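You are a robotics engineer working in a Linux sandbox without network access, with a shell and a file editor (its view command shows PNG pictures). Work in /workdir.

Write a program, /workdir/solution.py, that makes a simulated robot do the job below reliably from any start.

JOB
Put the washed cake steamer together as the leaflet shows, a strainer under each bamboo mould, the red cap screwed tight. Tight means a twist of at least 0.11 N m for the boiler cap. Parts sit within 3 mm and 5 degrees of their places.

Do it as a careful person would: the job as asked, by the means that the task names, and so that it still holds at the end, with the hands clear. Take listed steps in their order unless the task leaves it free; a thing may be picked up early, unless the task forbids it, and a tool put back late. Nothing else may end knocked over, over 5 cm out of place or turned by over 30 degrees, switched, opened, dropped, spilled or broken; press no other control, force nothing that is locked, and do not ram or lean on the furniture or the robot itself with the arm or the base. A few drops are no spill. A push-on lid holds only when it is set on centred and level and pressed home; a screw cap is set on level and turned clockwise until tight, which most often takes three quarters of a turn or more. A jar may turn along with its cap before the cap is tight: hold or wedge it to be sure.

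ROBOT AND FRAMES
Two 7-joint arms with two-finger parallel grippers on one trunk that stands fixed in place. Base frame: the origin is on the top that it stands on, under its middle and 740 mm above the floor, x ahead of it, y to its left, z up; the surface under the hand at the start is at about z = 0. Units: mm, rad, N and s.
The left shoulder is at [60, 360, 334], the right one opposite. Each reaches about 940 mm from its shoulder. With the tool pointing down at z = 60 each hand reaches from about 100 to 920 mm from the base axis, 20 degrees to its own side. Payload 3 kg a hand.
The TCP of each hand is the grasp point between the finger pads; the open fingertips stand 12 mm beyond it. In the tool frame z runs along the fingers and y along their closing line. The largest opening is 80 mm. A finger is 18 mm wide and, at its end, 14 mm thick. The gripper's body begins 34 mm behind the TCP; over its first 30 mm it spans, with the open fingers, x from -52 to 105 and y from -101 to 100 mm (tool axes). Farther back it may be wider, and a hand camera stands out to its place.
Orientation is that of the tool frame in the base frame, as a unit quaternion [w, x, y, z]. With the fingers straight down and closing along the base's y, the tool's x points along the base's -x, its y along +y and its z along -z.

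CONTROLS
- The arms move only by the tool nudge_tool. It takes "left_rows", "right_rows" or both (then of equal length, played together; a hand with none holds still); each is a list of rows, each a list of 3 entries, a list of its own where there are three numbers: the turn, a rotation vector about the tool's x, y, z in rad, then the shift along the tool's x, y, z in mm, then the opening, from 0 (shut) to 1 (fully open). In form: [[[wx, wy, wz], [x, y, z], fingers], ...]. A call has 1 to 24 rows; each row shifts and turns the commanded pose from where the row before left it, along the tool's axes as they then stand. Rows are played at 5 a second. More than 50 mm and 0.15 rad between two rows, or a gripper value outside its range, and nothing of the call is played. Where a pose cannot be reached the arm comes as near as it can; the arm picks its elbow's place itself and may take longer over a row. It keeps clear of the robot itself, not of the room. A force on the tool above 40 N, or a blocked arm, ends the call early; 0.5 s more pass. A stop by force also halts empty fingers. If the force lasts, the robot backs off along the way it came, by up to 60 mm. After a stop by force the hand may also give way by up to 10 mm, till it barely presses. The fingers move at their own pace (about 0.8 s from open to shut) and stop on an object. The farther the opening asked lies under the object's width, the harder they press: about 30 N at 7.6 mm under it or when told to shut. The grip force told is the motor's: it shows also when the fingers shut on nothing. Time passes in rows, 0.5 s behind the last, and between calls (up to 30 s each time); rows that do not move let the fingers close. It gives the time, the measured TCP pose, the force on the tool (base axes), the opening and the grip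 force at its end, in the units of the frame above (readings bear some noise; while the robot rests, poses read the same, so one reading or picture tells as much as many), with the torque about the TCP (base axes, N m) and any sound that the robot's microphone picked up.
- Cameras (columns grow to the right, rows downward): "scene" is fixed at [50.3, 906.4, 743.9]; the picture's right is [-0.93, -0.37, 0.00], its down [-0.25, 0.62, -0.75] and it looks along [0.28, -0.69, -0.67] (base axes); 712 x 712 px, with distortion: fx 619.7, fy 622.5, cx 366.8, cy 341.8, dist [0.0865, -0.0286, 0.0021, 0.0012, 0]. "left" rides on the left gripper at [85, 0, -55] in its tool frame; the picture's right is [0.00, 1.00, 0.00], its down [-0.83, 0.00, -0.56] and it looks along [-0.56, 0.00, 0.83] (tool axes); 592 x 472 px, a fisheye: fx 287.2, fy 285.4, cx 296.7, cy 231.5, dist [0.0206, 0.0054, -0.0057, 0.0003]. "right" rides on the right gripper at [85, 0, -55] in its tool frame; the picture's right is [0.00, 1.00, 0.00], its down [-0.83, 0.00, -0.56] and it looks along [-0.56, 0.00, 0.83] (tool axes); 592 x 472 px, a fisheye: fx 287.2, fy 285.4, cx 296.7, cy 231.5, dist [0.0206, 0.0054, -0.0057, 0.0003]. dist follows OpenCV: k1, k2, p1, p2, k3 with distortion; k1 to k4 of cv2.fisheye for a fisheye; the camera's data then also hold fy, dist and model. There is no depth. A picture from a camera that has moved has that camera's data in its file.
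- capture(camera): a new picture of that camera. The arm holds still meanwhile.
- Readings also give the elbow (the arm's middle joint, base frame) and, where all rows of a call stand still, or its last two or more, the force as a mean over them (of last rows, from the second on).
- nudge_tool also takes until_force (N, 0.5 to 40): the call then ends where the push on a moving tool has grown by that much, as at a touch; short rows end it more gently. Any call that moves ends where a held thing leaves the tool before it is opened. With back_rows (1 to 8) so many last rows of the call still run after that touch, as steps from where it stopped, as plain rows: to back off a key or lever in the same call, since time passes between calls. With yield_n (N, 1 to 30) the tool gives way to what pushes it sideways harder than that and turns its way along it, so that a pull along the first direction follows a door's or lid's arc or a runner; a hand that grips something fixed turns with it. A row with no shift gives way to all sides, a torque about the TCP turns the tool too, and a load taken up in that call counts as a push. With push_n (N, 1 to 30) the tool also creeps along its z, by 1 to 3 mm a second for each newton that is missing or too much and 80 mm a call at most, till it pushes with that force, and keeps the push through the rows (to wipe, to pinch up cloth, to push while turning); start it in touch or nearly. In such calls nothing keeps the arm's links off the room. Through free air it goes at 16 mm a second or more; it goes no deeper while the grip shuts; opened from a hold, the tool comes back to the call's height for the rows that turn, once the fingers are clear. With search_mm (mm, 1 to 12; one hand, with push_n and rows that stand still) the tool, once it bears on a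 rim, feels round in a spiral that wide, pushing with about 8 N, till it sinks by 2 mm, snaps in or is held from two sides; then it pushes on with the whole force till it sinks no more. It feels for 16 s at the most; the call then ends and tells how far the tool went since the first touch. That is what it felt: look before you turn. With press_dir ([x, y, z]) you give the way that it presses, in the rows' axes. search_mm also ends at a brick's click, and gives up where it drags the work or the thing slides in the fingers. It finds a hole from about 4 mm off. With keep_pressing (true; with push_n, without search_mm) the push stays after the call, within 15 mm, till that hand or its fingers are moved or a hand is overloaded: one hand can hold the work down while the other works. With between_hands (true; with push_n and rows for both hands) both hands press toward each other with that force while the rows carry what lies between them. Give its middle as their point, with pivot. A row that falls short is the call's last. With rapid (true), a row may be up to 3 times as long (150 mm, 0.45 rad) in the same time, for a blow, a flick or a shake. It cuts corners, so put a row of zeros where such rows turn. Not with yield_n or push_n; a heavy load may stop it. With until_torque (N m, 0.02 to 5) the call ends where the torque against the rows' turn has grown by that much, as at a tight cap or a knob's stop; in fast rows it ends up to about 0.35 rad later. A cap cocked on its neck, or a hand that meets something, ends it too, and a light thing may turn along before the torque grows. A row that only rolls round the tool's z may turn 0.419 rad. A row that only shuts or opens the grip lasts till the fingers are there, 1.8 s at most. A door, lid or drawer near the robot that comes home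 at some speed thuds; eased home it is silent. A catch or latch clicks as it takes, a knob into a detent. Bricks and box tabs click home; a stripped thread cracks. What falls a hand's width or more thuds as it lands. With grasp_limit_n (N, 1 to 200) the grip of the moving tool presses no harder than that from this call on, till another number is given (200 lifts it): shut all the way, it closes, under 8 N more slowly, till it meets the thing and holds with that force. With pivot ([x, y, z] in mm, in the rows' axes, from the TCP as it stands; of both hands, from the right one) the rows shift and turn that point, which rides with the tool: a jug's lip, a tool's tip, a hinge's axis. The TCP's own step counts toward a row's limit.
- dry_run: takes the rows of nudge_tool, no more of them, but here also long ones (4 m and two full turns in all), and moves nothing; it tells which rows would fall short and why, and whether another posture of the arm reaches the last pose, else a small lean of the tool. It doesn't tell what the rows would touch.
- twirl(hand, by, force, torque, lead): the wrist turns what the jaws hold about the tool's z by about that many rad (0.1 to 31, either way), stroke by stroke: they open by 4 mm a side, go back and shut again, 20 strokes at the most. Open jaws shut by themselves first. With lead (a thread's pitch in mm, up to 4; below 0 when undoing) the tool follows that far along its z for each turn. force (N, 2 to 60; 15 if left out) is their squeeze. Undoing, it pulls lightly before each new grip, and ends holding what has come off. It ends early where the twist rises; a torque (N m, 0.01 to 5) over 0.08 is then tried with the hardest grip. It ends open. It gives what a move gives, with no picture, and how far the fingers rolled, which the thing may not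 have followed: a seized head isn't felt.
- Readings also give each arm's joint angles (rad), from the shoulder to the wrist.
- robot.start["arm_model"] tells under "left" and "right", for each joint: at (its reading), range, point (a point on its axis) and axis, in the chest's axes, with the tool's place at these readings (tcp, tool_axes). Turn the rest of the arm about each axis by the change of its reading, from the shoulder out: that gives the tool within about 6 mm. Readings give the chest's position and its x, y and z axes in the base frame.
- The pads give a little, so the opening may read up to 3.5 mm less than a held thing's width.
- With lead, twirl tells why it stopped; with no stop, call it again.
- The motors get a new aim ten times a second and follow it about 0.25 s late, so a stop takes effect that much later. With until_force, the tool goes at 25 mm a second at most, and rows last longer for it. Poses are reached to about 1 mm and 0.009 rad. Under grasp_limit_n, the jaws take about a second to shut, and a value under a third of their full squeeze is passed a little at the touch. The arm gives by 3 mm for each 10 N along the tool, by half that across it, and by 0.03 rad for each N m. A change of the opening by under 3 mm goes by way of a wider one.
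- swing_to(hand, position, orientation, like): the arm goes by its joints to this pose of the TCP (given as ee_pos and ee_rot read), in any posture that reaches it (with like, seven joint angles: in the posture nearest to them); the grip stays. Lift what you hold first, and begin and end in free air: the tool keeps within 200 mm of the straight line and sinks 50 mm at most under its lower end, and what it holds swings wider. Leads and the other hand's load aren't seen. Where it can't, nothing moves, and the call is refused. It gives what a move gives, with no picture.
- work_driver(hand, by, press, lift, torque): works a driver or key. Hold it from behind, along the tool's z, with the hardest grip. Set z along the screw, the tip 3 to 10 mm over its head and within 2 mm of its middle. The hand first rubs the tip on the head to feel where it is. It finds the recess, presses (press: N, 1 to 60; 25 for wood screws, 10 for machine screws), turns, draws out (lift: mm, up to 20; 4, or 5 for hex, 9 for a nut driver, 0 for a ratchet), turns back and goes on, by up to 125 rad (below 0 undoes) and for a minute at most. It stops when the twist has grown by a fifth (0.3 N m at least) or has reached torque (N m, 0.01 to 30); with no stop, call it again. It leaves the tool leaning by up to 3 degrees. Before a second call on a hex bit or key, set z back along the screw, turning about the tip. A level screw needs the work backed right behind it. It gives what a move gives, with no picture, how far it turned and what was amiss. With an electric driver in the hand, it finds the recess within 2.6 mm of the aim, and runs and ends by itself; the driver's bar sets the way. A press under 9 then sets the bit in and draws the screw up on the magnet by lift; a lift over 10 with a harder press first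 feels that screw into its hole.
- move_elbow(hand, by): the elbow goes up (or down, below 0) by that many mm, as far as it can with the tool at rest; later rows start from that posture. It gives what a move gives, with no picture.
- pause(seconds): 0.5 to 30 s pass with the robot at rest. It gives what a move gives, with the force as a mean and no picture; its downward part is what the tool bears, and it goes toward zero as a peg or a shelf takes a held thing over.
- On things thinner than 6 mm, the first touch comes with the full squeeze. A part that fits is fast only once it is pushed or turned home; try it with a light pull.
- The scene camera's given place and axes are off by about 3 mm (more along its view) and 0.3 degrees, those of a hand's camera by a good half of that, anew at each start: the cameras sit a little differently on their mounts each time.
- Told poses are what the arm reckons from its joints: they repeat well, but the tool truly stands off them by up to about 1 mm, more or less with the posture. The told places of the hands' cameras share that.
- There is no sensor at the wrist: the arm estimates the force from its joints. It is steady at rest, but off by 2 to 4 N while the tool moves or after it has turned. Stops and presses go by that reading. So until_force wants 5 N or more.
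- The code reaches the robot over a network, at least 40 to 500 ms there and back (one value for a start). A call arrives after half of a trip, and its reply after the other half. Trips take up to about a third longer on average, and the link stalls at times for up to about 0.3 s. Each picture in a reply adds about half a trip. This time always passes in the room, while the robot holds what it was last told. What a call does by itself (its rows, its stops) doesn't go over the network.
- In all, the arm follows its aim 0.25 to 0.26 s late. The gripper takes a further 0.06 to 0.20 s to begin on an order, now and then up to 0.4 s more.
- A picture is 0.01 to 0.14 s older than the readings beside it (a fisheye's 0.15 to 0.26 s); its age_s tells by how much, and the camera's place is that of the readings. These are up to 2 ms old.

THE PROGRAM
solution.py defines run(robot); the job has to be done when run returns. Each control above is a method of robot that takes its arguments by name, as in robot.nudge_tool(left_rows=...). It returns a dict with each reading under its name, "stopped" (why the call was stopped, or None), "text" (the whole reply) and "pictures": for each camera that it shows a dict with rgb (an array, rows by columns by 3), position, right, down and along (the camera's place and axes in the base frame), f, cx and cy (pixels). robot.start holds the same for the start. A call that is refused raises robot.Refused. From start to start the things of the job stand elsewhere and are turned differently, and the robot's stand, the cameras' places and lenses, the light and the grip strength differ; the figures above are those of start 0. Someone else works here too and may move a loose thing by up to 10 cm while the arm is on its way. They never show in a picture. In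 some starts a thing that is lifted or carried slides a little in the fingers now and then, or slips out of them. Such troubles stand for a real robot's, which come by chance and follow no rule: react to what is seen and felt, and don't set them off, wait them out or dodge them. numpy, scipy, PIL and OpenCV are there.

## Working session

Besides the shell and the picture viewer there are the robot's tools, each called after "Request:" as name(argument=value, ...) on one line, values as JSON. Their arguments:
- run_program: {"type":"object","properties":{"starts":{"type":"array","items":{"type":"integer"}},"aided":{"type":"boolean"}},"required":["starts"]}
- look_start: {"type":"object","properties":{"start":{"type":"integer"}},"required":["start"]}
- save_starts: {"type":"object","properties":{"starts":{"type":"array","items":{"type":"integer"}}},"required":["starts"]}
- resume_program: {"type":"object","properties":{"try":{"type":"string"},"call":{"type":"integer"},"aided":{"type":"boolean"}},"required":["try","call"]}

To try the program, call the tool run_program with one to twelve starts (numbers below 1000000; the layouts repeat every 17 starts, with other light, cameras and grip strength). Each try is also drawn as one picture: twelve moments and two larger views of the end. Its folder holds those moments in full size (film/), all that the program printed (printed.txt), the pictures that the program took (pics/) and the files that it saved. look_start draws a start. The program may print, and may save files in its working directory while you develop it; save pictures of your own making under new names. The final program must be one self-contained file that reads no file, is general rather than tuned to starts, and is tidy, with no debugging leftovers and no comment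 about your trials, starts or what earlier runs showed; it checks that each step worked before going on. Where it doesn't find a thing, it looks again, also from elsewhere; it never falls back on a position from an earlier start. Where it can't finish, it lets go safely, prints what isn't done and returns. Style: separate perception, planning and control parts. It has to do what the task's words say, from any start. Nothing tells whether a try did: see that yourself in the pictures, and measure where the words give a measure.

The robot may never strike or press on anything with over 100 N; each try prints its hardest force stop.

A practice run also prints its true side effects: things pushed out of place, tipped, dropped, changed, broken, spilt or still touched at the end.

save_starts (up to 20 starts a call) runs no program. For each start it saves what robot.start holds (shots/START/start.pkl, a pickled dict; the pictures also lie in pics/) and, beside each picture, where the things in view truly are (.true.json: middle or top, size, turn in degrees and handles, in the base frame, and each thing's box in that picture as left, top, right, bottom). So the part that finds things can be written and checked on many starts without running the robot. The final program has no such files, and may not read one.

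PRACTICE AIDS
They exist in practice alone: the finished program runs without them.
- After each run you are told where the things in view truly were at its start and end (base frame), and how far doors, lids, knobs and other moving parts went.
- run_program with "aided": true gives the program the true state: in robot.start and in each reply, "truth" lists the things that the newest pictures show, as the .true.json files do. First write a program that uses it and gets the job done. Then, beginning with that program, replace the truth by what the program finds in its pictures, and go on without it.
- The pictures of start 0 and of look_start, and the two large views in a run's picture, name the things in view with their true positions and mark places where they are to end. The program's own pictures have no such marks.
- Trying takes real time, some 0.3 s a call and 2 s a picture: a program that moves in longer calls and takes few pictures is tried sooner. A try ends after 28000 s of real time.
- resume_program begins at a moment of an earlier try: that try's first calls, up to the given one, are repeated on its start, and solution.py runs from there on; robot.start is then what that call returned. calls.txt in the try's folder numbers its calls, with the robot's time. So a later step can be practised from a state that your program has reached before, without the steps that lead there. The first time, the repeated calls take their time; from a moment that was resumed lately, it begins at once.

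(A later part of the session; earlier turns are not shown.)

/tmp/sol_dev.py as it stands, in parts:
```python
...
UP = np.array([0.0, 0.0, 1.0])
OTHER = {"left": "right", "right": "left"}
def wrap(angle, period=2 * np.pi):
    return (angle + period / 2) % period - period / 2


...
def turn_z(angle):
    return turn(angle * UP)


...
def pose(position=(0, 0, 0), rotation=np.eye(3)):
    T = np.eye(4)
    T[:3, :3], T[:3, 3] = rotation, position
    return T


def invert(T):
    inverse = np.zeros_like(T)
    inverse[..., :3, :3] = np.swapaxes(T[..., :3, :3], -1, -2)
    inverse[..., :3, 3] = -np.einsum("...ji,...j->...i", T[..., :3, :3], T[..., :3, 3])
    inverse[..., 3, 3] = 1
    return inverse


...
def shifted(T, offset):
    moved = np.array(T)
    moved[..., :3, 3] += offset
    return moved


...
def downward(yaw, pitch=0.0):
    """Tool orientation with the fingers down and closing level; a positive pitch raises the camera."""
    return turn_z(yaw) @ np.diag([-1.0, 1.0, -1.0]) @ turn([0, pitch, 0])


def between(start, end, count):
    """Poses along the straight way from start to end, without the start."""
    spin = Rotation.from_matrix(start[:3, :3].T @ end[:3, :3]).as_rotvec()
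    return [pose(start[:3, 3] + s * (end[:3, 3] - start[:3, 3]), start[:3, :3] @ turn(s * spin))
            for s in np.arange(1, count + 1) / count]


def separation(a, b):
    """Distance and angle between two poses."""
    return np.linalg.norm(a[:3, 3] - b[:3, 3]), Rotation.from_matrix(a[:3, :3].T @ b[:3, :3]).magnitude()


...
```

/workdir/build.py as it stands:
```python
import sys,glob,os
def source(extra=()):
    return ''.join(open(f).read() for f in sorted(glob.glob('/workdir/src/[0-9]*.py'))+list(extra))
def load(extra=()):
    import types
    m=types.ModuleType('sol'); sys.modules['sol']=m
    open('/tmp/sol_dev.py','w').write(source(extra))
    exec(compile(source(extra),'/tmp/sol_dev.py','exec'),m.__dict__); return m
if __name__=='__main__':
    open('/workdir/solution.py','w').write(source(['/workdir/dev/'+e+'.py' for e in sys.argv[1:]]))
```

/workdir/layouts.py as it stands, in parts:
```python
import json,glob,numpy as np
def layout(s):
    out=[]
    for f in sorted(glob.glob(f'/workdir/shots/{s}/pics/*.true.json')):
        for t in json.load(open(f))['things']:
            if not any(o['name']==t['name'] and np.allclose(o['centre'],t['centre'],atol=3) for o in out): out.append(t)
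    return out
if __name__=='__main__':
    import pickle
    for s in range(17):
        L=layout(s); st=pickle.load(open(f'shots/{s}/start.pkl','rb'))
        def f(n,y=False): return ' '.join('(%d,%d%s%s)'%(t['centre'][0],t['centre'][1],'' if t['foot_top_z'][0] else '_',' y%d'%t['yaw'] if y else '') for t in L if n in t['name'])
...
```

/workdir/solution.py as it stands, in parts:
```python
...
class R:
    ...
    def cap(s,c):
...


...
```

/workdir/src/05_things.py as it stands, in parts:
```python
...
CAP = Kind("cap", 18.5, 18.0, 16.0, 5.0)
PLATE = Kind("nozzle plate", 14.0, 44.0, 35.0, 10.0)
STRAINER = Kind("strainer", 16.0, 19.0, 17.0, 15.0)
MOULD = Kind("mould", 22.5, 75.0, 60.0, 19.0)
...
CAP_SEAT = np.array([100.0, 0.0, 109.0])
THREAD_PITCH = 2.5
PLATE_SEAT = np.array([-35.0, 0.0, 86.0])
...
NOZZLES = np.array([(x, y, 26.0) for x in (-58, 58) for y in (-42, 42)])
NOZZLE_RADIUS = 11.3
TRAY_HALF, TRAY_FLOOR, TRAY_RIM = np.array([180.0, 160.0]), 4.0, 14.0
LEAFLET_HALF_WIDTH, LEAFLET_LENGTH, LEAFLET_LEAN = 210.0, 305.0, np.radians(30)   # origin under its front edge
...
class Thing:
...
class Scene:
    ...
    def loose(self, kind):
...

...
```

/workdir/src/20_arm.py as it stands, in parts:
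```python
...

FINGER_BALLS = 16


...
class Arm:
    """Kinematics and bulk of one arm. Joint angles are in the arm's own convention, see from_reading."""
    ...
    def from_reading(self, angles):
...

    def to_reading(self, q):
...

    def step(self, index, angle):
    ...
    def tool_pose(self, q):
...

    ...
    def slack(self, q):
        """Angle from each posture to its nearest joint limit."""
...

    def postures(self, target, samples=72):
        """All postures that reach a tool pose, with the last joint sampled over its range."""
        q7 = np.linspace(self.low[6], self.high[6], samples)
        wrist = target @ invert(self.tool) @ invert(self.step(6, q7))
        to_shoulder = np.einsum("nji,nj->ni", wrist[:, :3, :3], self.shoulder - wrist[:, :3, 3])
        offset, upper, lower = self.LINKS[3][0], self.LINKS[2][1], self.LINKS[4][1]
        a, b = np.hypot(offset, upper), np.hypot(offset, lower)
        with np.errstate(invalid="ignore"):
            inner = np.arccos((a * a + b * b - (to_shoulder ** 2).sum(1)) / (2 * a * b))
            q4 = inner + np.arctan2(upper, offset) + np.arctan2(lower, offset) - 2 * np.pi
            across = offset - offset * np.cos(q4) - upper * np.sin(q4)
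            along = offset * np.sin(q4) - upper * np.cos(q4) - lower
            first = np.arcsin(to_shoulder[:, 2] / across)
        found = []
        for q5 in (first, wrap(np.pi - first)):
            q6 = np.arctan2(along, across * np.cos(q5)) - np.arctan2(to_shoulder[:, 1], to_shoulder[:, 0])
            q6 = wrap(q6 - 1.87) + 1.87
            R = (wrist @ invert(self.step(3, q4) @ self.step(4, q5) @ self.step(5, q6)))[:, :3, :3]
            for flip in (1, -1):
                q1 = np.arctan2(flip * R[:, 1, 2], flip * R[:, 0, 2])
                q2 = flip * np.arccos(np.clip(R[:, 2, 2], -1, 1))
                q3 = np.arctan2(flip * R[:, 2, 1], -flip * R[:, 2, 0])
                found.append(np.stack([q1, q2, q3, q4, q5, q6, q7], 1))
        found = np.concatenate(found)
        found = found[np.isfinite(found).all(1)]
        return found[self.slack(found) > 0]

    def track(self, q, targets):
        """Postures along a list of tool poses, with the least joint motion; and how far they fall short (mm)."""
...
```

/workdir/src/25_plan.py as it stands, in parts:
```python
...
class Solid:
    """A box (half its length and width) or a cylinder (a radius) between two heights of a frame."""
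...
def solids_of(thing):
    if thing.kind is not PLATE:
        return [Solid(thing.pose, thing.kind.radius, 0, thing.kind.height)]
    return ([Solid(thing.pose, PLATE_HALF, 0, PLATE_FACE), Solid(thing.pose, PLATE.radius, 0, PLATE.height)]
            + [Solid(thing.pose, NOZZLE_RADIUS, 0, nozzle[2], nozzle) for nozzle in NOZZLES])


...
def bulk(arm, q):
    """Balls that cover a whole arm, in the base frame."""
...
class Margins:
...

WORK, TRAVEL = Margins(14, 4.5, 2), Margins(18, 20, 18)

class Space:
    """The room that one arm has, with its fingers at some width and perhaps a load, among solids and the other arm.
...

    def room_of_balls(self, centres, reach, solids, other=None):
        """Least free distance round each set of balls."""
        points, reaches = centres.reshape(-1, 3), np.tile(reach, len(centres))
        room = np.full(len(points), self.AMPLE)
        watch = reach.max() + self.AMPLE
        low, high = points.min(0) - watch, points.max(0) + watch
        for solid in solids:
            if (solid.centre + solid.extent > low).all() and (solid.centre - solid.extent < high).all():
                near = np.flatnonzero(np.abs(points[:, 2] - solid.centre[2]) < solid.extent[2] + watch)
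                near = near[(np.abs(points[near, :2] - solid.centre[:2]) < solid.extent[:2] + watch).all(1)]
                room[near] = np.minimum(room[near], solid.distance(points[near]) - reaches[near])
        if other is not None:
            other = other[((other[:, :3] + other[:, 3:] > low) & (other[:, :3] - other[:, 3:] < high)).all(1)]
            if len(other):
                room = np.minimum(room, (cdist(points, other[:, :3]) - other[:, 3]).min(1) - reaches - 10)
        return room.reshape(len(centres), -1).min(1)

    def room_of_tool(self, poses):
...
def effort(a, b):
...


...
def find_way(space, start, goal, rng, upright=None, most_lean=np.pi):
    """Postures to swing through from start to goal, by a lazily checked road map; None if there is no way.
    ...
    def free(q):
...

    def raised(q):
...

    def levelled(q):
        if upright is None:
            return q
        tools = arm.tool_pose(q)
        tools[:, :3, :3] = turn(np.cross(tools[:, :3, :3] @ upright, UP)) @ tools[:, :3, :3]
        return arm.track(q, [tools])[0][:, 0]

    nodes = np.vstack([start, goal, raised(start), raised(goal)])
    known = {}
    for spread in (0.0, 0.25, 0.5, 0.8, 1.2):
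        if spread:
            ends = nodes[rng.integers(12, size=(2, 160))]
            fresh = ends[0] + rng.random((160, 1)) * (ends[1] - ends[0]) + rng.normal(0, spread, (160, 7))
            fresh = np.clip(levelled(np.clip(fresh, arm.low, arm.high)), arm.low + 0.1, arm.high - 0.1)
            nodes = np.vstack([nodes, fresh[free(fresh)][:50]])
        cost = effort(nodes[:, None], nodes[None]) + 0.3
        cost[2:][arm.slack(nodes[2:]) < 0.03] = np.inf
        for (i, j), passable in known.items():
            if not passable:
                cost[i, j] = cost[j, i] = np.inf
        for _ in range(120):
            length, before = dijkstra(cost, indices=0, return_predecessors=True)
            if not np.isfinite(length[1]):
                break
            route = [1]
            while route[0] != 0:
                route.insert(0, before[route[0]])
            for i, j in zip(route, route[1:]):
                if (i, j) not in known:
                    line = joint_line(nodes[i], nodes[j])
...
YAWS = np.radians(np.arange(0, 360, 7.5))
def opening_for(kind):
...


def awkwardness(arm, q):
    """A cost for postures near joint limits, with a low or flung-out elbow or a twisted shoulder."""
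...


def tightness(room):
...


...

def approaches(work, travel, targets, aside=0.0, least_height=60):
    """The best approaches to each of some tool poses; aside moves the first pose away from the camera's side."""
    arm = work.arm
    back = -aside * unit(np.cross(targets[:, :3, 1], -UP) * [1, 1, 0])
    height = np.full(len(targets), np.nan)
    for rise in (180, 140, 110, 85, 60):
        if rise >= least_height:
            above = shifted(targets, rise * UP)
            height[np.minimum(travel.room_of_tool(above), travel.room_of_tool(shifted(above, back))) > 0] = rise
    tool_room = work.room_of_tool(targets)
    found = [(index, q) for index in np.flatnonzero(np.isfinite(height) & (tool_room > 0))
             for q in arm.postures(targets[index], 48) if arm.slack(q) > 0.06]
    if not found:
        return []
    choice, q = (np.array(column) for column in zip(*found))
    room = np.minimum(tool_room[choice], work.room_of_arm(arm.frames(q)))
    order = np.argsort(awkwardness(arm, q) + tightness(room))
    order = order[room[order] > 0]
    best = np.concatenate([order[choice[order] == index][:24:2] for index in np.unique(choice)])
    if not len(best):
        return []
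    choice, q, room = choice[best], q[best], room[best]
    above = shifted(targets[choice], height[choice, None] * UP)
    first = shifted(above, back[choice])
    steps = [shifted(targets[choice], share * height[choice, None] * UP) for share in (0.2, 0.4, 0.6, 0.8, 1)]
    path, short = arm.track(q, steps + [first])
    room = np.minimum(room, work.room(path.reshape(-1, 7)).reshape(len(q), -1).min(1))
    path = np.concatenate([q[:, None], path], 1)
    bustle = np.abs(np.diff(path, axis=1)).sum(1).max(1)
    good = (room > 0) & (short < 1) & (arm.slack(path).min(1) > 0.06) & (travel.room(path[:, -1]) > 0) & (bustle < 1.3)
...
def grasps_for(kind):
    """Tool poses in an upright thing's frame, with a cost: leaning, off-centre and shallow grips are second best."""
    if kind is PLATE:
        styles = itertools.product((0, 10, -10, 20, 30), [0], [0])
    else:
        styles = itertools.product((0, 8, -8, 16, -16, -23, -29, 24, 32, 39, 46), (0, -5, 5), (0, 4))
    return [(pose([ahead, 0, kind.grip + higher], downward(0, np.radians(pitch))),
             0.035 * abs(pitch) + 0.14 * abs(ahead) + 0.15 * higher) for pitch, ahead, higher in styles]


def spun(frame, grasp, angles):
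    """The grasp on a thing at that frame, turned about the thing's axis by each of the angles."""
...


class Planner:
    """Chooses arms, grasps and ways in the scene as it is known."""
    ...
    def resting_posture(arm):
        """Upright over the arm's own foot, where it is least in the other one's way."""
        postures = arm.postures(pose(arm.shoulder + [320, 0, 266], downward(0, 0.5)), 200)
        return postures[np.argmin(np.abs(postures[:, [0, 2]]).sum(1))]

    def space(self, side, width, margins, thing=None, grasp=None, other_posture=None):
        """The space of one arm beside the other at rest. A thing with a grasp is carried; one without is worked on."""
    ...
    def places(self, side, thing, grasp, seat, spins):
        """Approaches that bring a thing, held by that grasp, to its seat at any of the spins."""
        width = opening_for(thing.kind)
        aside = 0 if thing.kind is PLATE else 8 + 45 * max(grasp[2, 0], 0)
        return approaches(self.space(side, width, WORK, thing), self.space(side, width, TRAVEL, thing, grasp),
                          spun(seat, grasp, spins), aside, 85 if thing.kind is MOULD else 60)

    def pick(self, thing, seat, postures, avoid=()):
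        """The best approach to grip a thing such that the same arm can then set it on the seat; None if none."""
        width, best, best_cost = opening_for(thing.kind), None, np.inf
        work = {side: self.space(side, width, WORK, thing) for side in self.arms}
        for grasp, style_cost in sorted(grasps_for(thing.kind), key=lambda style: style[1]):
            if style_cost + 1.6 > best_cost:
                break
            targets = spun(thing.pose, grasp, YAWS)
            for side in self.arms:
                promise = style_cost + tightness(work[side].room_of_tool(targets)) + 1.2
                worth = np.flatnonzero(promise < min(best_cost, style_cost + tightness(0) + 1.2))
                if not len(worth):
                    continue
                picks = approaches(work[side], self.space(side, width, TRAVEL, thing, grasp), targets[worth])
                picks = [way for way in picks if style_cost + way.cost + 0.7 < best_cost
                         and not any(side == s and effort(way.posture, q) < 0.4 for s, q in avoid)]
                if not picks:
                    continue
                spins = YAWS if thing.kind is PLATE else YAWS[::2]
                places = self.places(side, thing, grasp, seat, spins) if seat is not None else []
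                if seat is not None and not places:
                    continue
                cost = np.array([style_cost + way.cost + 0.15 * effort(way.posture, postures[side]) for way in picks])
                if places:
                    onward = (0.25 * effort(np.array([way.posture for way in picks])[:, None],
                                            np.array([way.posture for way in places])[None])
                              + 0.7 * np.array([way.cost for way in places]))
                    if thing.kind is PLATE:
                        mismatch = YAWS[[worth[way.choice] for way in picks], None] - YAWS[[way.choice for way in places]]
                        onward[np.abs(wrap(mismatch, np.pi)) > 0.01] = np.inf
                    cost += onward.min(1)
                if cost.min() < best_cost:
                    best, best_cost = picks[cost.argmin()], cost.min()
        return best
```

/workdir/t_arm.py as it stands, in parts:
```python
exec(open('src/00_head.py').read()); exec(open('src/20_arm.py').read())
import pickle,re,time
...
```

```bash
cd /workdir && python3 - <<'EOF'
p='src/25_plan.py'; s=open(p).read()
a=s.index('    nodes = np.vstack([start, goal, raised(start)'); b=s.index('            length, before = dijkstra')
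s=s[:a]+'''    anchors = np.vstack([start, goal, raised(start), raised(goal)])
    for spread in (0.0, 0.2, 0.3, 0.3, 0.45, 0.6, 0.8, 1.2):
        ends = anchors[rng.integers(len(anchors), size=(2, 160))]
        fresh = ends[0] + rng.random((160, 1)) * (ends[1] - ends[0]) + rng.normal(0, spread, (160, 7))
        fresh = np.clip(levelled(np.clip(fresh, arm.low, arm.high)), arm.low + 0.1, arm.high - 0.1)
        nodes = np.vstack([anchors, fresh[free(fresh)][:40 if spread else 0]])
        cost = effort(nodes[:, None], nodes[None]) + 0.3
        cost[2:][arm.slack(nodes[2:]) < 0.03] = np.inf
        known = {}
        for _ in range(200):
'''+s[b:]
a=s.index('    def pick(self'); 
s=s[:a]+'''    def pick(self, thing, seat, postures, avoid=()):
        """The best approach to grip a thing such that the same arm can then set it on the seat; None if none."""
        width, best, best_cost = opening_for(thing.kind), None, np.inf
        work = {side: self.space(side, width, WORK, thing) for side in self.arms}
        least_rest = 0.9
        for (grasp, style_cost), side in itertools.product(grasps_for(thing.kind), self.arms):
            if style_cost + tightness(Space.AMPLE) + least_rest > best_cost:
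                break
            targets = spun(thing.pose, grasp, YAWS)
            room = work[side].room_of_tool(targets)
            worth = np.flatnonzero((room > 0) & (style_cost + tightness(room) + least_rest < best_cost))
            picks = approaches(work[side], self.space(side, width, TRAVEL, thing, grasp), targets[worth])
            picks = [way for way in picks if style_cost + way.cost < best_cost
                     and not any(side == s and effort(way.posture, q) < 0.4 for s, q in avoid)]
            places = picks and self.places(side, thing, grasp, seat, YAWS if thing.kind is PLATE else YAWS[::2])
            if not places:
                continue
            starts, ends = (np.array([way.posture for way in ways]) for ways in (picks, places))
            onward = 0.2 * effort(starts[:, None], ends[None]) + 0.4 * np.array([way.cost for way in places])
            if thing.kind is PLATE:
                mismatch = YAWS[[worth[way.choice] for way in picks], None] - YAWS[[way.choice for way in places]]
                onward[np.abs(wrap(mismatch, np.pi)) > 0.01] = np.inf
            cost = style_cost + np.array([way.cost for way in picks]) + 0.12 * effort(starts, postures[side])
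            cost += onward.min(1) - 0.4
            if cost.min() < best_cost:
                best, best_cost = picks[cost.argmin()], cost.min()
        return best
'''
s=s.replace('''    return [(pose([ahead, 0, kind.grip + higher], downward(0, np.radians(pitch))),
             0.035 * abs(pitch) + 0.14 * abs(ahead) + 0.15 * higher) for pitch, ahead, higher in styles]''','''    grasps = [(pose([ahead, 0, kind.grip + higher], downward(0, np.radians(pitch))),
               max(0.035 * pitch, -0.05 * pitch) + 0.14 * abs(ahead) + 0.15 * higher) for pitch, ahead, higher in styles]
    return sorted(grasps, key=lambda grasp: grasp[1])''')
s=s.replace('''    arm = work.arm
    back = -aside''','''    arm = work.arm
    if not len(targets):
        return []
    back = -aside''')
s=s.replace('''    height = np.full(len(targets), np.nan)
    for rise in (180, 140, 110, 85, 60):
        if rise >= least_height:
            above = shifted(targets, rise * UP)
            height[np.minimum(travel.room_of_tool(above), travel.room_of_tool(shifted(above, back))) > 0] = rise
    tool_room = work.room_of_tool(targets)
    found = [(index, q) for index in np.flatnonzero(np.isfinite(height) & (tool_room > 0))
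             for q in arm.postures(targets[index], 48) if arm.slack(q) > 0.06]
    if not found:
        return []
    choice, q = (np.array(column) for column in zip(*found))
''','''    tool_room = work.room_of_tool(targets)
    height = np.zeros(len(targets))
    for rise in (60, 85, 110, 140, 180):
        open_ones = np.flatnonzero((height == 0) & (tool_room > 0) & (rise >= least_height))
        if len(open_ones):
            above = shifted(targets[open_ones], rise * UP)
            clear = np.minimum(travel.room_of_tool(above), travel.room_of_tool(shifted(above, back[open_ones]))) > 0
            height[open_ones[clear]] = rise
    choice, q = arm.postures(targets[height > 0], 48)
    choice, q = np.flatnonzero(height)[choice[arm.slack(q) > 0.06]], q[arm.slack(q) > 0.06]
    if not len(q):
        return []
''')
s=s.replace('''    best = np.concatenate([order[choice[order] == index][:24:2] for index in np.unique(choice)])''','''    best = np.concatenate([order[choice[order] == index][:16:3] for index in np.unique(choice)])''')
s=s.replace('''        postures = arm.postures(pose(arm.shoulder + [320, 0, 266], downward(0, 0.5)), 200)
''','''        _, postures = arm.postures(pose(arm.shoulder + [320, 0, 266], downward(0, 0.5))[None], 200)
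''')
# the surface that a thing stands on is no obstacle to the fingers
s=s.replace('''    return ([Solid(thing.pose, PLATE_HALF, 0, PLATE_FACE), Solid(thing.pose, PLATE.radius, 0, PLATE.height)]''','''    return ([Solid(thing.pose, PLATE_HALF, 0, PLATE_FACE), Solid(thing.pose, PLATE.radius, 0, PLATE.height)]''')
s=s.replace('''def approaches(work, travel, targets, aside=0.0, least_height=60):
    """The best approaches to each of some tool poses; aside moves the first pose away from the camera's side."""''','''def approaches(work, travel, targets, aside=0.0, least_height=60):
    """The best approaches to each of some tool poses; aside moves the first pose away from the camera's side."""''')
s=s.replace('''    def room_of_balls(self, centres, reach, solids, other=None):
        """Least free distance round each set of balls."""''','''    def room_of_balls(self, centres, reach, solids, other=None):
        """Least free distance round each set of balls."""''')
s=s.replace('''        return approaches(self.space(side, width, WORK, thing), self.space''','''        return approaches(self.space(side, width, SEATING, thing), self.space''')
s=s.replace('''WORK, TRAVEL = Margins(14, 4.5, 2), Margins(18, 20, 18)''','''TRAVEL, WORK = Margins(18, 20, 18), Margins(14, 4.5, 2)
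SEATING = Margins(14, 4.5, -15)     # over a seat the fingers are free by design, and close to its face''')
open(p,'w').write(s)

p='src/20_arm.py'; s=open(p).read()
a=s.index('    def postures('); b=s.index('        offset, upper, lower')
s=s[:a]+'''    def postures(self, targets, samples):
        """All postures that reach each of some tool poses, with the last joint sampled: target numbers, postures."""
        number = np.repeat(np.arange(len(targets)), samples)
        q7 = np.tile(np.linspace(self.low[6], self.high[6], samples), len(targets))
        wrist = targets[number] @ invert(self.tool) @ invert(self.step(6, q7))
        to_shoulder = np.einsum("nji,nj->ni", wrist[:, :3, :3], self.shoulder - wrist[:, :3, 3])
'''+s[b:]
s=s.replace('''        found = found[np.isfinite(found).all(1)]
        return found[self.slack(found) > 0]''','''        valid = self.slack(np.nan_to_num(found, nan=np.inf)) > 0
        return np.tile(number, 4)[valid], found[valid]''')
open(p,'w').write(s)
EOF
export OMP_NUM_THREADS=1 OPENBLAS_NUM_THREADS=1; (timeout 550 python3 t_feas.py 0 1 2 3 4 5 6 7 8 > /tmp/f1.txt 2>&1 & timeout 550 python3 t_feas.py 9 10 11 12 13 14 15 16 > /tmp/f2.txt 2>&1; wait); cat /tmp/f1.txt /tmp/f2.txt | sed 's/ a0//g; s/ h0//g'
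```

```text
0 11s c(178,-85) l p0 c1.3 w3/2 [0+0] | n(415,401) l p0 c1.3 w1/2 [0+0] | s(195,354) r p-29 c1.9 w2/1 [2+0] | s(222,593) l p8 c1.4 w3/2 [3+0] | s(363,208) r p-16 c2.1 w3/2 [1+0] | m(486,-223) r p0 c0.8 w1/2 [0+0] | m(348,-402) l p8 c1.0 w2/1 [1+0] | m(273,-397) l p16 c0.9 w2/1 [1+0] | m(246,-196) l p0 c0.6 w2/2 [0+0]
1 10s c(485,-55) l p0 c1.1 w1/2 [0+0] | n(406,365) r p10 c0.9 w2/2 [1+0] | s(205,404) r p32 c1.5 w2/1 [2+0] | s(166,125) r p0 c0.9 w3/3 [0+0] | s(139,21) r p0 c1.5 w2/2 [1+1] | s(491,137) l p16 c1.5 w1/2 [0+0] | m(242,-303) l p16 c0.8 w2/2 [2+0] | m(389,-435) r p16 c1.2 w2/1 [1+0] | m(489,72) l p0 c0.8 w1/2 [0+0] | m(305,-414) l p-8 c1.0 w2/1 [0+0]
2 6s c(201,-175) l p-16 c1.4 w3/2 [0+0] | n(409,249) r p0 c0.6 w2/2 [1+0] | s(228,209) r p0 c0.6 w2/1 [0+0] | s(149,-24) l p0 c1.7 w3/3 [0+0] | s(154,35) r p0 c1.3 w3/2 [0+0] | m(447,-533) r p0 c0.9 w1/1 [0+0] | m(385,-438) r p8 c1.2 w1/1 [1+0] | m(144,-100) l p0 c1.0 w3/2 [0+0] | m(238,-417) l p24 c1.0 w2/1 [2+0]
3 6s c(407,-422) r p0 c2.2 w1/1 [0+0] | n(348,392) r p10 c0.9 w2/2 [1+0] | s(180,117) r p0 c0.9 w3/2 [0+0] | s(268,285) r p0 c0.8 w2/1 [0+0] | s(450,228) l p0 c1.0 w1/2 [0+0] | s(280,560) l p0 c1.7 w2/2 [2+0] | m(346,-200) l p0 c0.7 w2/2 [0+0] | m(493,-387) r p0 c0.8 w1/1 [0+0] | m(169,-43) l p0 c1.1 w2/2 [0+0] | m(303,-345) l p0 c0.8 w2/1 [0+0]
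4 8s c(327,-268) l p0 c0.7 w2/1 [0+0] | n(376,348) r p0 c0.8 w2/2 [1+0] | s(300,206) r p-16 a5 c1.7 w3/2 [1+0] | s(216,349) r p32 c0.9 w2/1 [2+0] | s(175,413) l p-16 c2.4 w2/3 [2+0] | s(189,-57) l p0 c1.4 w3/2 [0+0] | m(282,-437) l p32 c0.9 w2/1 [1+0] | m(395,-383) r p8 c1.2 w1/1 [1+0] | m(379,-177) l p0 c0.9 w2/2 [0+0] | m(199,-234) l p0 c0.8 w2/2 [0+0]
5 6s c(309,-319) l p0 c0.8 w2/2 [0+0] | n(411,352) r p0 c1.0 w2/1 [0+0] | s(189,464) l p16 c3.7 w2/2 [2+0] | s(203,368) r p39 c1.3 w2/1 [1+0] | s(212,262) r p0 c0.8 w2/2 [0+0] | s(154,6) l p0 c1.4 w3/2 [0+0] | m(475,4) r p0 c1.4 w1/2 [0+0] | m(467,-412) r p0 c0.9 w1/1 [0+0] | m(323,-228) l p0 c0.6 w2/2 [0+0] | m(204,-257) l p0 c1.0 w2/2 [0+0]
6 11s c(202,-247) l p0 c1.2 w2/1 [0+0] | n(420,345) r p0 c1.0 w2/1 [0+0] | s(316,552) l p16 c1.2 w1/1 [2+0] | s(152,115) r p0 c1.0 w3/2 [0+0] | s(196,372) r p-29 c2.2 w2/2 [3+0] | s(282,397) r p-8 c1.1 w2/1 [2+0] | m(491,-33) r p0 c0.8 w1/2 [0+0] | m(275,-355) l p8 c0.9 w2/1 [1+0] | m(460,-269) l p0 c0.7 w2/1 [0+0] | m(384,-382) l p8 c0.8 w2/1 [1+0]
7 7s c(470,-240) l p32 c1.6 w2/2 [0+0] | n(420,145) l p0 c0.9 w1/2 [0+0] | s(115,143) r p0 c1.0 w2/2 [1+0] | s(297,136) r p0 c0.7 w2/1 [0+0] | s(217,46) l p0 c1.5 w2/2 [0+0] | s(506,-107) l p0 c1.4 w2/2 [0+0] | m(311,-509) r p24 c1.1 w1/2 [2+0] | m(445,-417) r p0 c1.0 w1/1 [0+0] | m(139,-165) l p0 c0.9 w3/1 [0+0] | m(416,-642) r p0 c0.8 w1/1 [0+0]
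8 5s c(254,-203) l p0 c0.7 w2/1 [0+0] | n(420,345) r p0 c1.0 w2/1 [0+0] | s(308,426) r p16 c1.1 w2/1 [1+0] | s(255,338) r p8 c1.0 w2/1 [1+0] | s(486,84) l p0 c1.2 w1/2 [0+0] | m(479,-293) r p0 c0.9 w1/1 [0+0] | m(483,-414) r p0 c0.9 w1/1 [0+0] | m(323,-311) l p0 c0.6 w2/1 [0+0] | m(319,-416) l p-8 c1.0 w2/1 [0+0]
9 9s c(160,-113) l p0 c1.0 w3/2 [0+0] | n(420,245) r p0 c0.6 w2/2 [1+0] | s(240,110) r p0 c1.9 w2/2 [0+0] | s(95,-17) l p46 c2.8 w2/2 [2+0] | s(499,-98) l p0 c1.4 w1/2 [0+0] | s(176,-32) l p0 c1.2 w3/2 [0+0] | m(210,-279) l p0 c1.2 w2/2 [0+0] | m(473,-425) r p0 c0.9 w1/1 [0+0] | m(474,-174) l p0 c1.2 w2/2 [0+0] | m(332,-485) r p16 c1.3 w1/1 [2+0]
10 8s c(246,-409) l p-16 c1.4 w2/1 [2+0] | n(418,309) r p0 c0.8 w2/2 [1+0] | s(129,180) r p8 c0.8 w2/1 [1+0] | s(413,427) l p0 c1.2 w1/1 [1+0] | s(240,261) r p0 c0.8 w2/2 [0+0] | m(232,-191) l p0 c0.6 w2/2 [0+0] | m(451,-422) r p0 c1.0 w1/1 [0+0] | m(496,-63) l p0 c0.8 w1/2 [0+0] | m(199,-273) l p8 c1.0 w2/2 [0+0]
11 18s c(353,-644) r p-16 c2.1 w3/2 [2+0] | n(412,140) l p0 c0.9 w1/2 [0+0] | s(344,3) l p-16 a5 c1.8 w2/2 [1+0] | s(244,350) r p8 c1.3 w2/1 [1+0] | s(117,-173) l p8 c0.8 w2/2 [1+0] | s(226,186) r p0 c0.6 w2/1 [1+0] | m(404,-442) r p8 c1.1 w1/2 [1+0] | m(433,-640) r p0 c0.8 w1/1 [0+0] | m(248,-446) l p32 c1.1 w2/2 [4+0] | m(196,-564) r p39 c1.1 w1/1 [5+0]
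12 9s c(194,-451) r p46 a5 c2.3 w1/2 [3+0] | n(412,193) l p0 c1.0 w1/2 [0+0] | s(128,155) r p8 c0.7 w2/1 [1+0] | s(423,66) l p0 c0.8 w1/2 [0+0] | s(203,-193) l p-16 c1.4 w3/2 [1+0] | s(124,-104) l p0 c1.0 w4/3 [0+0] | m(427,-385) r p8 c1.0 w1/2 [0+0] | m(410,-515) r p0 c1.1 w1/1 [0+0] | m(333,-386) l p0 c1.0 w2/2 [0+0] | m(219,-365) l p24 c1.6 w2/2 [2+0]
13 17s c(150,-99) l p0 c1.2 w3/2 [0+0] | n(403,180) l p0 c1.0 w1/2 [0+0] | s(232,359) r p24 c1.1 w2/1 [2+0] | s(494,28) l p0 c1.9 w1/2 [0+0] | s(217,-105) l p39 c1.2 wNone/2 [1+4] | s(317,11) l p-16 c1.9 w2/2 [1+0] | m(392,-588) r p0 c0.9 w1/1 [0+0] | m(476,-290) l p0 c1.2 w2/1 [0+0] | m(258,-441) l p24 c1.3 w2/2 [4+0] | m(211,-580) r p24 c1.3 w1/1 [4+0]
14 10s c(422,-407) r p0 c2.1 w2/2 [0+0] | n(414,369) l p10 c1.0 w1/2 [1+0] | s(226,442) l p-8 c2.0 w3/2 [4+0] | s(214,384) r p32 c1.1 w2/1 [2+0] | s(195,242) r p0 c1.5 w2/2 [0+0] | m(497,-193) r p0 c0.8 w1/2 [0+0] | m(236,-370) l p24 c0.8 w2/1 [1+0] | m(406,-275) l p0 c0.6 w2/1 [0+0] | m(497,-407) r p0 c0.8 w1/1 [0+0]
15 6s c(204,-275) l p0 c1.0 w2/1 [0+0] | n(410,337) r p0 c0.9 w2/2 [0+0] | s(241,225) r p0 c0.8 w2/2 [0+0] | s(278,360) r p8 c1.0 w2/1 [0+0] | s(221,401) r p24 c1.2 w2/2 [2+0] | s(156,130) r p0 c1.1 w3/3 [0+0] | m(482,32) r p0 c1.0 w1/2 [0+0] | m(318,-371) l p0 c0.8 w2/1 [0+0] | m(390,-210) l p0 c0.6 w2/2 [0+0] | m(478,-271) l p0 c0.7 w2/1 [0+0]
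16 10s c(136,-489) r p-8 c2.9 w4/3 [1+0] | n(420,145) l p0 c0.9 w1/2 [0+0] | s(386,282) r p0 c1.7 w2/1 [0+0] | s(176,-233) l p8 c1.2 w3/3 [0+0] | s(121,245) r p-16 c0.9 w2/1 [1+0] | s(171,-143) l p0 c0.8 w3/2 [0+0] | m(189,-555) r p8 c1.9 w3/3 [5+0] | m(463,-467) r p0 c0.9 w1/1 [0+0] | m(480,-292) l p0 c1.0 w2/2 [0+0] | m(375,-572) r p0 c1.1 w1/1 [1+0]
```

```bash
cd /workdir && cat >> src/25_plan.py <<'EOF'

    def place(self, side, thing, grasp, seat, posture):
        """Approaches that set a held thing on its seat, the best first."""
        ways = self.places(side, thing, grasp, seat, np.array([0, np.pi]) if thing.kind is PLATE else YAWS)
        return sorted(ways, key=lambda way: way.cost + 0.3 * effort(way.posture, posture))

    def screwing(self, cap, postures):
        """The best approach to the cap from straight above."""
        targets = spun(pose(cap.pose[:3, 3]), pose([0, 0, CAP.grip], downward(0)), YAWS)
        width = opening_for(CAP)
        ways = [way for side in self.arms for way in approaches(self.space(side, width, SEATING, cap),
                                                                 self.space(side, width, TRAVEL), targets)]
        return min(ways, default=None, key=lambda way: way.cost + 0.3 * effort(way.posture, postures[way.side]))

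    def lookouts(self, point, height, postures, sides=("left", "right"), yaws=YAWS[::4]):
        """Arms and postures that hold a camera over a point, looking down; the best first."""
        found = []
        for side in sides:
            arm, space = self.arms[side], self.space(side, 80, TRAVEL)
            tools = np.array([pose(np.append(point[:2], height), downward(yaw, pitch)) @ pose(-HAND_CAMERA)
                              for yaw in yaws for pitch in (0.6, 0.3)])
            number, q = arm.postures(tools, 48)
            if len(q):
                room = space.room(q)
                cost = (awkwardness(arm, q) + tightness(room) + 0.3 * effort(q, postures[side]) + 0.7 * (number % 2)
                        + np.where((room > 0) & (arm.slack(q) > 0.08), 0, np.inf))
                found += [(cost[k], side, q[k]) for k in np.argsort(cost)[:20:5] if np.isfinite(cost[k])]
        return [(side, q) for _, side, q in sorted(found, key=lambda entry: entry[0])]

    def can_follow(self, side, posture, poses, width, thing, margins=WORK):
        """Whether the arm gets straight through these poses with nearly all of its margins left."""
        arm = self.arms[side]
        corners = [arm.tool_pose(posture), *poses]
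        path, short = arm.track(posture, [step for a, b in zip(corners, corners[1:]) for step in between(a, b, 5)])
        return short < 1.5 and self.space(side, width, margins, thing).room(path).min() > -1.5
EOF
python3 - <<'EOF'
p='/workdir/src/05_things.py'; s=open(p).read()
s=s.replace('''NOZZLE_RADIUS = 11.3
''','''NOZZLE_RADIUS, NOZZLE_FOOT = 11.3, 11.5
''')
open(p,'w').write(s)
p='/workdir/src/20_arm.py'; s=open(p).read()
s=s.replace('''FINGER_BALLS = 16
''','''HAND_CAMERA = np.array([85.0, 0.0, -55.0])
FULL_OPENING = 80.0
FINGER_BALLS = 16
''')
open(p,'w').write(s)
EOF
cat > src/10_view.py <<'EOF'


# ======================================================================================
# Perception: pictures
# ======================================================================================

class View:
    """A picture with its camera model. A hand camera's view also knows where its tool stood."""

    def __init__(self, picture, side=None, width=None):
        self.rgb, self.side, self.width = picture["rgb"], side, width
        self.position = np.array(picture["position"], float)
        u, _, v = np.linalg.svd(np.array([picture["right"], picture["down"], picture["along"]], float))
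        self.axes = u @ v
        self.focal = np.array([picture["f"], picture.get("fy", picture["f"])], float)
        self.middle = np.array([picture["cx"], picture["cy"]], float)
        self.dist = np.array(picture["dist"], float)
        self.fisheye = picture["model"] == "fisheye"
EOF
cat > src/30_control.py <<'EOF'


# ======================================================================================
# Control: one arm
# ======================================================================================

class Trouble(Exception):
    """A step did not work out; the job goes on from what is seen next."""


class Hand:
    """Moves one arm and keeps its latest readings."""

    def __init__(self, robot, side):
        self.robot, self.side = robot, side
        self.arm = Arm(side, robot.start["arm_model"][side], np.array(robot.start["chest position"]))
        self.load, self.grasp = None, None      # what it holds, and the tool's pose in that thing's frame
        self.read(robot.start)
        self.aim, self.opening = self.pose, self.width

    def read(self, reply):
        w, x, y, z = reply[self.side + "_ee_rot"]
        self.pose = pose(reply[self.side + "_ee_pos"], Rotation.from_quat([x, y, z, w]).as_matrix())
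        self.posture = self.arm.from_reading(reply[self.side + "_joint angles"])
        self.width = reply[self.side + "_width"]
        self.stopped = reply["stopped"]
        if self.stopped:
            self.aim = self.pose
        if self.load is not None and self.width < 2 * self.load.kind.radius - 8:
            lost, self.load = self.load, None
            raise Trouble(f"the {lost.kind.name} has left the fingers")

    def nudge(self, rows, **options):
        self.read(self.robot.nudge_tool(**{self.side + "_rows": rows}, **options))

    def move(self, target, step=15.0, until_force=None):
        """Straight to a pose. With until_force it tells whether it touched something on the way."""
        distance, angle = separation(self.aim, target)
        poses = [self.aim, *between(self.aim, target, int(max(distance / step, angle / 0.08)) + 1)]
        rows = [[Rotation.from_matrix(change[:3, :3]).as_rotvec().tolist(), change[:3, 3].tolist(),
                 self.opening / FULL_OPENING] for change in (invert(a) @ b for a, b in zip(poses, poses[1:]))]
        self.aim = target
        for first in range(0, len(rows), 24):
            self.nudge(rows[first:first + 24], **({"until_force": until_force} if until_force else {}))
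            if self.stopped and until_force is None:
                raise Trouble(f"the {self.side} arm was stopped: {self.stopped}")
            if self.stopped:
                return True
        return False

    def trim(self, target):
        """Takes out what the arm has fallen short of a pose."""
        for _ in range(3):
            distance, angle = separation(self.pose, target)
            if distance < 0.45 and angle < 0.012:
                return
            self.move(pose(self.aim[:3, 3] + target[:3, 3] - self.pose[:3, 3],
                           target[:3, :3] @ self.pose[:3, :3].T @ self.aim[:3, :3]))

    def swing(self, posture):
        target = self.arm.tool_pose(posture)
        x, y, z, w = Rotation.from_matrix(target[:3, :3]).as_quat()
        reply = self.robot.swing_to(hand=self.side, position=target[:3, 3].tolist(), orientation=[w, x, y, z],
                                    like=self.arm.to_reading(posture).tolist())
        self.aim = target
        self.read(reply)
        if self.stopped:
            raise Trouble(f"the {self.side} arm was stopped: {self.stopped}")

    def set_fingers(self, opening):
        self.load = None
        if abs(opening - self.opening) > 3:
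            self.opening = opening
            self.nudge([[[0, 0, 0], [0, 0, 0], opening / FULL_OPENING]])

    def grip(self, thing):
        self.set_fingers(0.0)
        if abs(self.width - 2 * thing.kind.radius + 1) > 3:
            raise Trouble(f"the fingers shut to {self.width:.0f} mm, which is no {thing.kind.name}")
        self.load, self.grasp = thing, invert(thing.pose) @ self.pose

    def twirl(self, angle, torque):
        """Screws what stands between the fingers. Gives how far they rolled and whether the twist stopped them."""
        self.load = None
        reply = self.robot.twirl(hand=self.side, by=angle, force=25, torque=torque, lead=THREAD_PITCH)
        self.read(reply)
        self.aim, self.opening = self.pose, self.width
        return reply["fingers rolled"], "rose to the torque" in reply["text"]

    def capture(self):
        return self.robot.capture(camera=self.side)["pictures"][self.side]


# ======================================================================================
# Control: the job
# ======================================================================================

@dataclass(eq=False)
class Step:
    kind: Kind
    nozzle: int = None
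    thing: Thing = None


class Job:
    def __init__(self, robot):
        self.robot = robot
        self.hands = {side: Hand(robot, side) for side in OTHER}
        self.scene = Scene(fixed_camera=np.array(robot.start["pictures"]["scene"]["position"], float))
        self.sight = Sight(self.scene)
        self.planner = Planner(self.scene, {side: hand.arm for side, hand in self.hands.items()})
        self.steps = [Step(CAP), Step(PLATE)] + [Step(kind, n) for kind in (STRAINER, MOULD) for n in range(4)]
        self.cap_tight = False

    # ---- getting about

    @property
    def postures(self):
        return {side: hand.posture for side, hand in self.hands.items()}

    def travel(self, hand, goal):
        """Swings an arm to a posture through free air. False if there is no way."""
        other = self.hands[OTHER[hand.side]]
        for _ in range(6):
            if effort(hand.posture, goal) < 0.1 and separation(hand.pose, hand.arm.tool_pose(goal))[0] < 4:
                return True
            load, grasp = (hand.load, hand.grasp) if hand.load else (None, None)
            space = self.planner.space(hand.side, hand.width, TRAVEL, load, grasp, other.posture)
            way = find_way(space, hand.posture, goal, self.planner.rng, grasp[2, :3] if load else None,
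                           0.35 if load and load.kind is PLATE else 0.7)
            if way is None:
                return False
            try:
                for posture in way:
                    hand.swing(posture)
                    if effort(hand.posture, posture) > 0.1:
                        break
                else:
                    return True
            except self.robot.Refused as refusal:
                print("another way is needed:", refusal)
        return False

    def rest(self, hand):
        if not self.travel(hand, self.planner.rest[hand.side]):
            raise Trouble(f"the {hand.side} arm finds no way to rest")

    def go(self, side, posture):
        """Brings one arm to a posture, with the other one at rest."""
        self.rest(self.hands[OTHER[side]])
        return self.travel(self.hands[side], posture)

    # ---- looking

    def look(self, hand):
        view = self.sight.view(hand.capture(), hand.side, hand.width)
        self.sight.take_in(view, hand.load)
        return view

    def look_over(self, point, height, **choices):
        for side, posture in self.planner.lookouts(point, height, self.postures, **choices)[:4]:
            if self.go(side, posture):
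                return self.look(self.hands[side])
        return None

    def survey(self):
        views = [self.sight.view(picture, name if name in OTHER else None, FULL_OPENING)
                 for name, picture in self.robot.start["pictures"].items()]
        right = self.hands["right"]
        reach = bulk(right.arm, right.posture)
        self.scene.walls = [pose([0, (reach[:, 1] - reach[:, 3]).min() - 25, 0], turn_z(-np.pi / 2)), pose([790, 0, 0])]
        for hand in self.hands.values():
            hand.move(shifted(hand.pose, 70 * UP))
        for side, y in (("left", -30), ("left", 220), ("left", 470), ("right", -280)):
            views.append(self.look_over([320, y], 370, sides=[side], yaws=[0]))
        self.sight.survey([view for view in views if view])
        wall = self.scene.walls[0][1, 3]
        if wall < -600:
            self.look_over([320, wall + 210], 370, sides=["right"], yaws=[0])

    # ---- picking and placing

    def seat(self, step):
        if step.nozzle is None:
            return self.scene.boiler @ pose(CAP_SEAT if step.kind is CAP else PLATE_SEAT)
        return self.steps[1].thing.pose @ pose(np.append(NOZZLES[step.nozzle, :2], NOZZLE_FOOT))

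    def take(self, thing, seat):
        """Grips a thing and lifts it; gives the hand that holds it."""
        avoid = []
        for _ in range(6):
            way = self.planner.pick(thing, seat, self.postures, avoid)
            if way is None:
                break
            hand, width = self.hands[way.side], opening_for(thing.kind)
            hand.set_fingers(width)
            expected = thing.pose[:3, 3].copy()
            if not self.go(way.side, way.posture):
                avoid.append((way.side, way.posture))
                continue
            if not self.sight.locate(self.look(hand), thing):
                raise Trouble(f"the {thing.kind.name} is no longer where it was")
            _, above, down = shifted(way.poses, thing.pose[:3, 3] - expected)
            if np.linalg.norm(thing.pose[:3, 3] - expected) > 15 or not self.planner.can_follow(
                    way.side, hand.posture, [above, down], width, thing):
                continue
            near = shifted(down, (thing.kind.height - thing.kind.grip + 20) * UP)
            hand.move(above)
            hand.move(near)
            hand.trim(near)
            if hand.move(shifted(hand.aim, down[:3, 3] - near[:3, 3]), 4, until_force=10):
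                hand.move(above)
                raise Trouble(f"the hand met something on its way down to the {thing.kind.name}")
            hand.grip(thing)
            hand.move(above, 8)
            return hand
        raise Trouble(f"no way to grip the {thing.kind.name}")

    def check_load(self, hand):
        """Looks how the held thing sits in the fingers."""
        view = self.look(hand)
        hand.grasp = self.sight.grasp(view, hand.load, hand.grasp, hand.pose)
        return view

    def put(self, hand, step):
        thing = hand.load
        self.check_load(hand)
        for way in self.planner.place(hand.side, thing, hand.grasp, self.seat(step), hand.posture)[:12:3]:
            spin = invert(self.seat(step)) @ way.poses[2] @ invert(hand.grasp)
            if self.go(hand.side, way.posture):
                break
        else:
            raise Trouble(f"no way to bring the {thing.kind.name} to its place")
        self.sight.locate_seat(self.check_load(hand), step, self.steps)
        seat = self.seat(step) @ spin
        above = shifted(seat @ hand.grasp, (way.poses[1, 2, 3] - way.poses[2, 2, 3]) * UP)
        hand.move(above)
        hand.move(shifted(seat @ hand.grasp, (thing.kind.overlap + 6) * UP), 10)
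        self.check_load(hand)
        near = shifted(seat @ hand.grasp, (thing.kind.overlap + 4) * UP)
        hand.move(shifted(hand.aim, near[:3, 3] - hand.pose[:3, 3]))
        hand.trim(near)
        hand.move(shifted(hand.aim, -(thing.kind.overlap + 8) * UP), 2, until_force=6)
        print("touch at", (hand.pose @ invert(hand.grasp))[2, 3] - seat[2, 3])
        thing.pose = hand.pose @ invert(hand.grasp)
        hand.set_fingers(opening_for(thing.kind))
        hand.move(above)
        thing.pose, thing.fitted, step.thing = seat, True, thing
        self.sight.locate(self.look(hand), thing)

    def screw(self, cap):
        way = self.planner.screwing(cap, self.postures)
        hand = self.hands[way.side]
        hand.set_fingers(opening_for(CAP))
        self.go(way.side, way.posture)
        expected = cap.pose[:3, 3].copy()
        self.sight.locate(self.look(hand), cap)
        _, above, down = shifted(way.poses, cap.pose[:3, 3] - expected)
        hand.move(shifted(down, 20 * UP))
        hand.trim(shifted(down, 20 * UP))
        hand.move(shifted(hand.aim, -20 * UP), 4)
        for _ in range(8):
            rolled, tight = hand.twirl(4.0, 0.25)
            print("twirl", rolled, tight, hand.pose[:3, 3], hand.posture.round(2))
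            self.look(hand)
            if tight and rolled < 0.15:
                break
        hand.move(shifted(hand.pose, 70 * UP))
        self.sight.locate(self.look(hand), cap)
        self.cap_tight = True

    def run(self):
        self.survey()
        for _ in range(16):
            step = next((step for step in self.steps if step.thing is None), None)
            if step is None:
                break
            try:
                if not self.scene.loose(step.kind):
                    raise Trouble(f"no {step.kind.name} is seen")
                if step.kind is PLATE:
                    self.sight.locate_boiler([self.look_over(self.scene.boiler[:3, 3], 300, yaws=[yaw])
                                              for yaw in (0, np.pi / 2)])
                thing = self.scene.loose(step.kind)[0]
                self.put(self.take(thing, self.seat(step)), step)
                if step.kind is CAP:
                    self.screw(thing)
            except Trouble as trouble:
                print(trouble)
                self.recover()
        for hand in self.hands.values():
            self.rest(hand)

    def recover(self):
        for hand in self.hands.values():
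            if hand.pose[2, 3] < 200:
                self.look(hand)
                hand.set_fingers(max(hand.width + 12, 50))
                hand.move(shifted(hand.pose, 70 * UP))
                self.look(hand)
        for y in (-300, 0, 300):
            self.look_over([320, y], 370, yaws=[0])


def run(robot):
    Job(robot).run()
EOF
cat > dev/log.py <<'EOF'


# ---------------------------------------------------------------- development only
import pickle, time, traceback, sys, builtins
LOG = []
def _brief(reply, side):
    if side + "_ee_pos" not in reply: return ""
    extra = [l for l in reply["text"].split("\n") if not l.startswith(("chest", "left_", "right_", "time", "right joints", "left joints"))]
    return "%s w%.1f F%s %s" % (reply[side + "_ee_pos"], reply[side + "_width"], reply[side + "_wrist_force"], " | ".join(extra)[:330])
class Spy:
    def __init__(self, robot):
        self._r, self.start, self.Refused, self.n = robot, robot.start, robot.Refused, 0
        self._keep("start", {}, robot.start)
    def _keep(self, name, kw, reply):
        r = dict(reply); tag = [f.name for f in traceback.extract_stack()[:-2] if f.filename == __file__][-6:]
        r["pictures"] = {c: dict(p, rgb=cv2.imencode(".png", p["rgb"])[1]) for c, p in reply.get("pictures", {}).items()}
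        LOG.append((self.n, name, kw, r, tag))
    def __getattr__(self, name):
        def call(**kw):
            side = kw.get("hand") or kw.get("camera") or ("left" if "left_rows" in kw else "right")
            try: reply = getattr(self._r, name)(**kw)
            except self.Refused as e:
                self.n += 1; print("  #%d %s REFUSED %s" % (self.n, name, e)); raise
            self.n += 1
            self._keep(name, kw, reply)
            if "truth" in reply:
                Spy.truth = reply["truth"]
                for p in reply.get("pictures", {}).values(): p["truth"] = reply["truth"]
            note = ""
            if name == "swing_to": note = "dq%.3f" % np.abs(np.array(reply[side + "_joint angles"]) - kw["like"]).max()
            if name == "nudge_tool": note = "%d rows %s" % (len(kw[side + "_rows"]), {k: v for k, v in kw.items() if "rows" not in k} or "")
            print("  #%d t%.0f %s %s %s %s %s" % (self.n, reply.get("time", 0), "/".join(LOG[-1][4][-4:-2]), name[:5], side[0], note, _brief(reply, side)))
            return reply
        return call
_run = run
def run(robot):
    np.set_printoptions(precision=2, suppress=True, linewidth=200)
    for p in robot.start["pictures"].values(): p["truth"] = robot.start.get("truth")
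    try: _run(Spy(robot))
    except Exception: traceback.print_exc(file=sys.stdout)
    finally: pickle.dump(LOG, open("log.pkl", "wb"))
EOF
cat > dev/aided.py <<'EOF'


# ---------------------------------------------------------------- aided stand-in for perception
KINDS = {"boiler cap": CAP, "nozzle plate": PLATE, "steam strainer": STRAINER, "bamboo mould": MOULD}
def true_pose(t, kind):
    return pose([t["centre"][0], t["centre"][1], t["centre"][2] - kind.height / 2 if t["tilt"] else t["foot_top_z"][0]], turn_z(np.radians(t["yaw"])))
class Sight:
    def __init__(self, scene): self.scene, self.pending = scene, []
    def view(self, picture, side, width):
        v = View(picture, side, width); v.truth = picture["truth"]; return v
    def survey(self, views):
        sc = self.scene
        for v in views:
            for t in v.truth:
                c, y = t["centre"], np.radians(t["yaw"])
                if "steamer boiler" in t["name"]: sc.boiler = pose([c[0], c[1], 0], turn_z(y))
                elif "leaflet" in t["name"]: sc.leaflet = pose([c[0], c[1], 0], turn_z(y + np.pi / 2)) @ pose([-96.5, 0, 0])
                elif "tray" in t["name"] and not any(abs(T[1, 3] - c[1]) < 50 for T in sc.trays): sc.trays.append(pose([c[0], c[1], 0], turn_z(y + np.pi / 2)))
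        sc.walls = [pose([0, sc.boiler[1, 3] - 560, 0], turn_z(-np.pi / 2)), pose([790, 0, 0])]
        for v in views: self.take_in(v, None)
        print("trays", [T[:2, 3] for T in sc.trays], "things", [(t.kind.name, t.pose[:3, 3]) for t in sc.things])
    def take_in(self, view, load):
        for t in view.truth:
            if "steamer boiler" in t["name"] and self.scene.boiler is not None:
                B = pose([t["centre"][0], t["centre"][1], 0], turn_z(np.radians(t["yaw"])))
                if np.abs(B - self.scene.boiler).max() > 0.01: print("    BOILER now", t["centre"], t["yaw"])
                self.scene.boiler = B
            kind = KINDS.get(t["name"])
            if kind is None: continue
            P = true_pose(t, kind)
            if load is not None and load.kind is kind and np.linalg.norm(P[:3, 3] + kind.grip * UP - view.position) < 125:
                print("    held", t["centre"], t["yaw"], t["tilt"], t["foot_top_z"]); continue
            same = [x for x in self.scene.things if x.kind is kind and x is not load]
            near = min(same, key=lambda x: np.linalg.norm(x.pose[:3, 3] - P[:3, 3]), default=None)
            total = len([x for x in self.scene.things if x.kind is kind])
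            if near is not None and np.linalg.norm(near.pose[:3, 3] - P[:3, 3]) < 25: near.pose = P
            elif total < (1 if kind in (CAP, PLATE) else 4): self.scene.things.append(Thing(kind, P))
            else:
                seen = [true_pose(u, kind)[:3, 3] for u in view.truth if u["name"] == t["name"]]
                gone = [x for x in same if not x.fitted and all(np.linalg.norm(x.pose[:3, 3] - s) > 25 for s in seen)]
                if gone:
                    x = min(gone, key=lambda x: np.linalg.norm(x.pose[:3, 3] - P[:3, 3]))
                    print("    MOVED", kind.name, x.pose[:3, 3], "->", t["centre"], t["tilt"]); x.pose = P
            if t["tilt"] > 2: print("    TILT", t)
    def locate(self, view, thing):
        for t in view.truth:
            if KINDS.get(t["name"]) is thing.kind and np.linalg.norm(true_pose(t, thing.kind)[:3, 3] - thing.pose[:3, 3]) < 25:
                print("    at", t["name"], t["centre"], t["yaw"], t["tilt"], t["foot_top_z"]); return True
        return False
    def grasp(self, view, thing, grasp, tool):
        guess = tool @ invert(grasp)
        for t in view.truth:
            if KINDS.get(t["name"]) is thing.kind:
                P = true_pose(t, thing.kind)
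                if np.linalg.norm(P[:3, 3] - guess[:3, 3]) < 30:
                    d = tool[:3, :3].T @ (P[:3, 3] - guess[:3, 3]); print("    in hand off by", d, "tilt", t["tilt"])
                    if thing.kind is PLATE: return invert(P) @ tool
                    if np.linalg.norm(d) > 2: return invert(shifted(guess, P[:3, 3] - guess[:3, 3])) @ tool
        return grasp
    def locate_seat(self, view, step, steps): pass
    def locate_boiler(self, views): pass
EOF
python3 build.py aided log && python3 -c "import ast;ast.parse(open('solution.py').read())"
```

```text
(no output)
```

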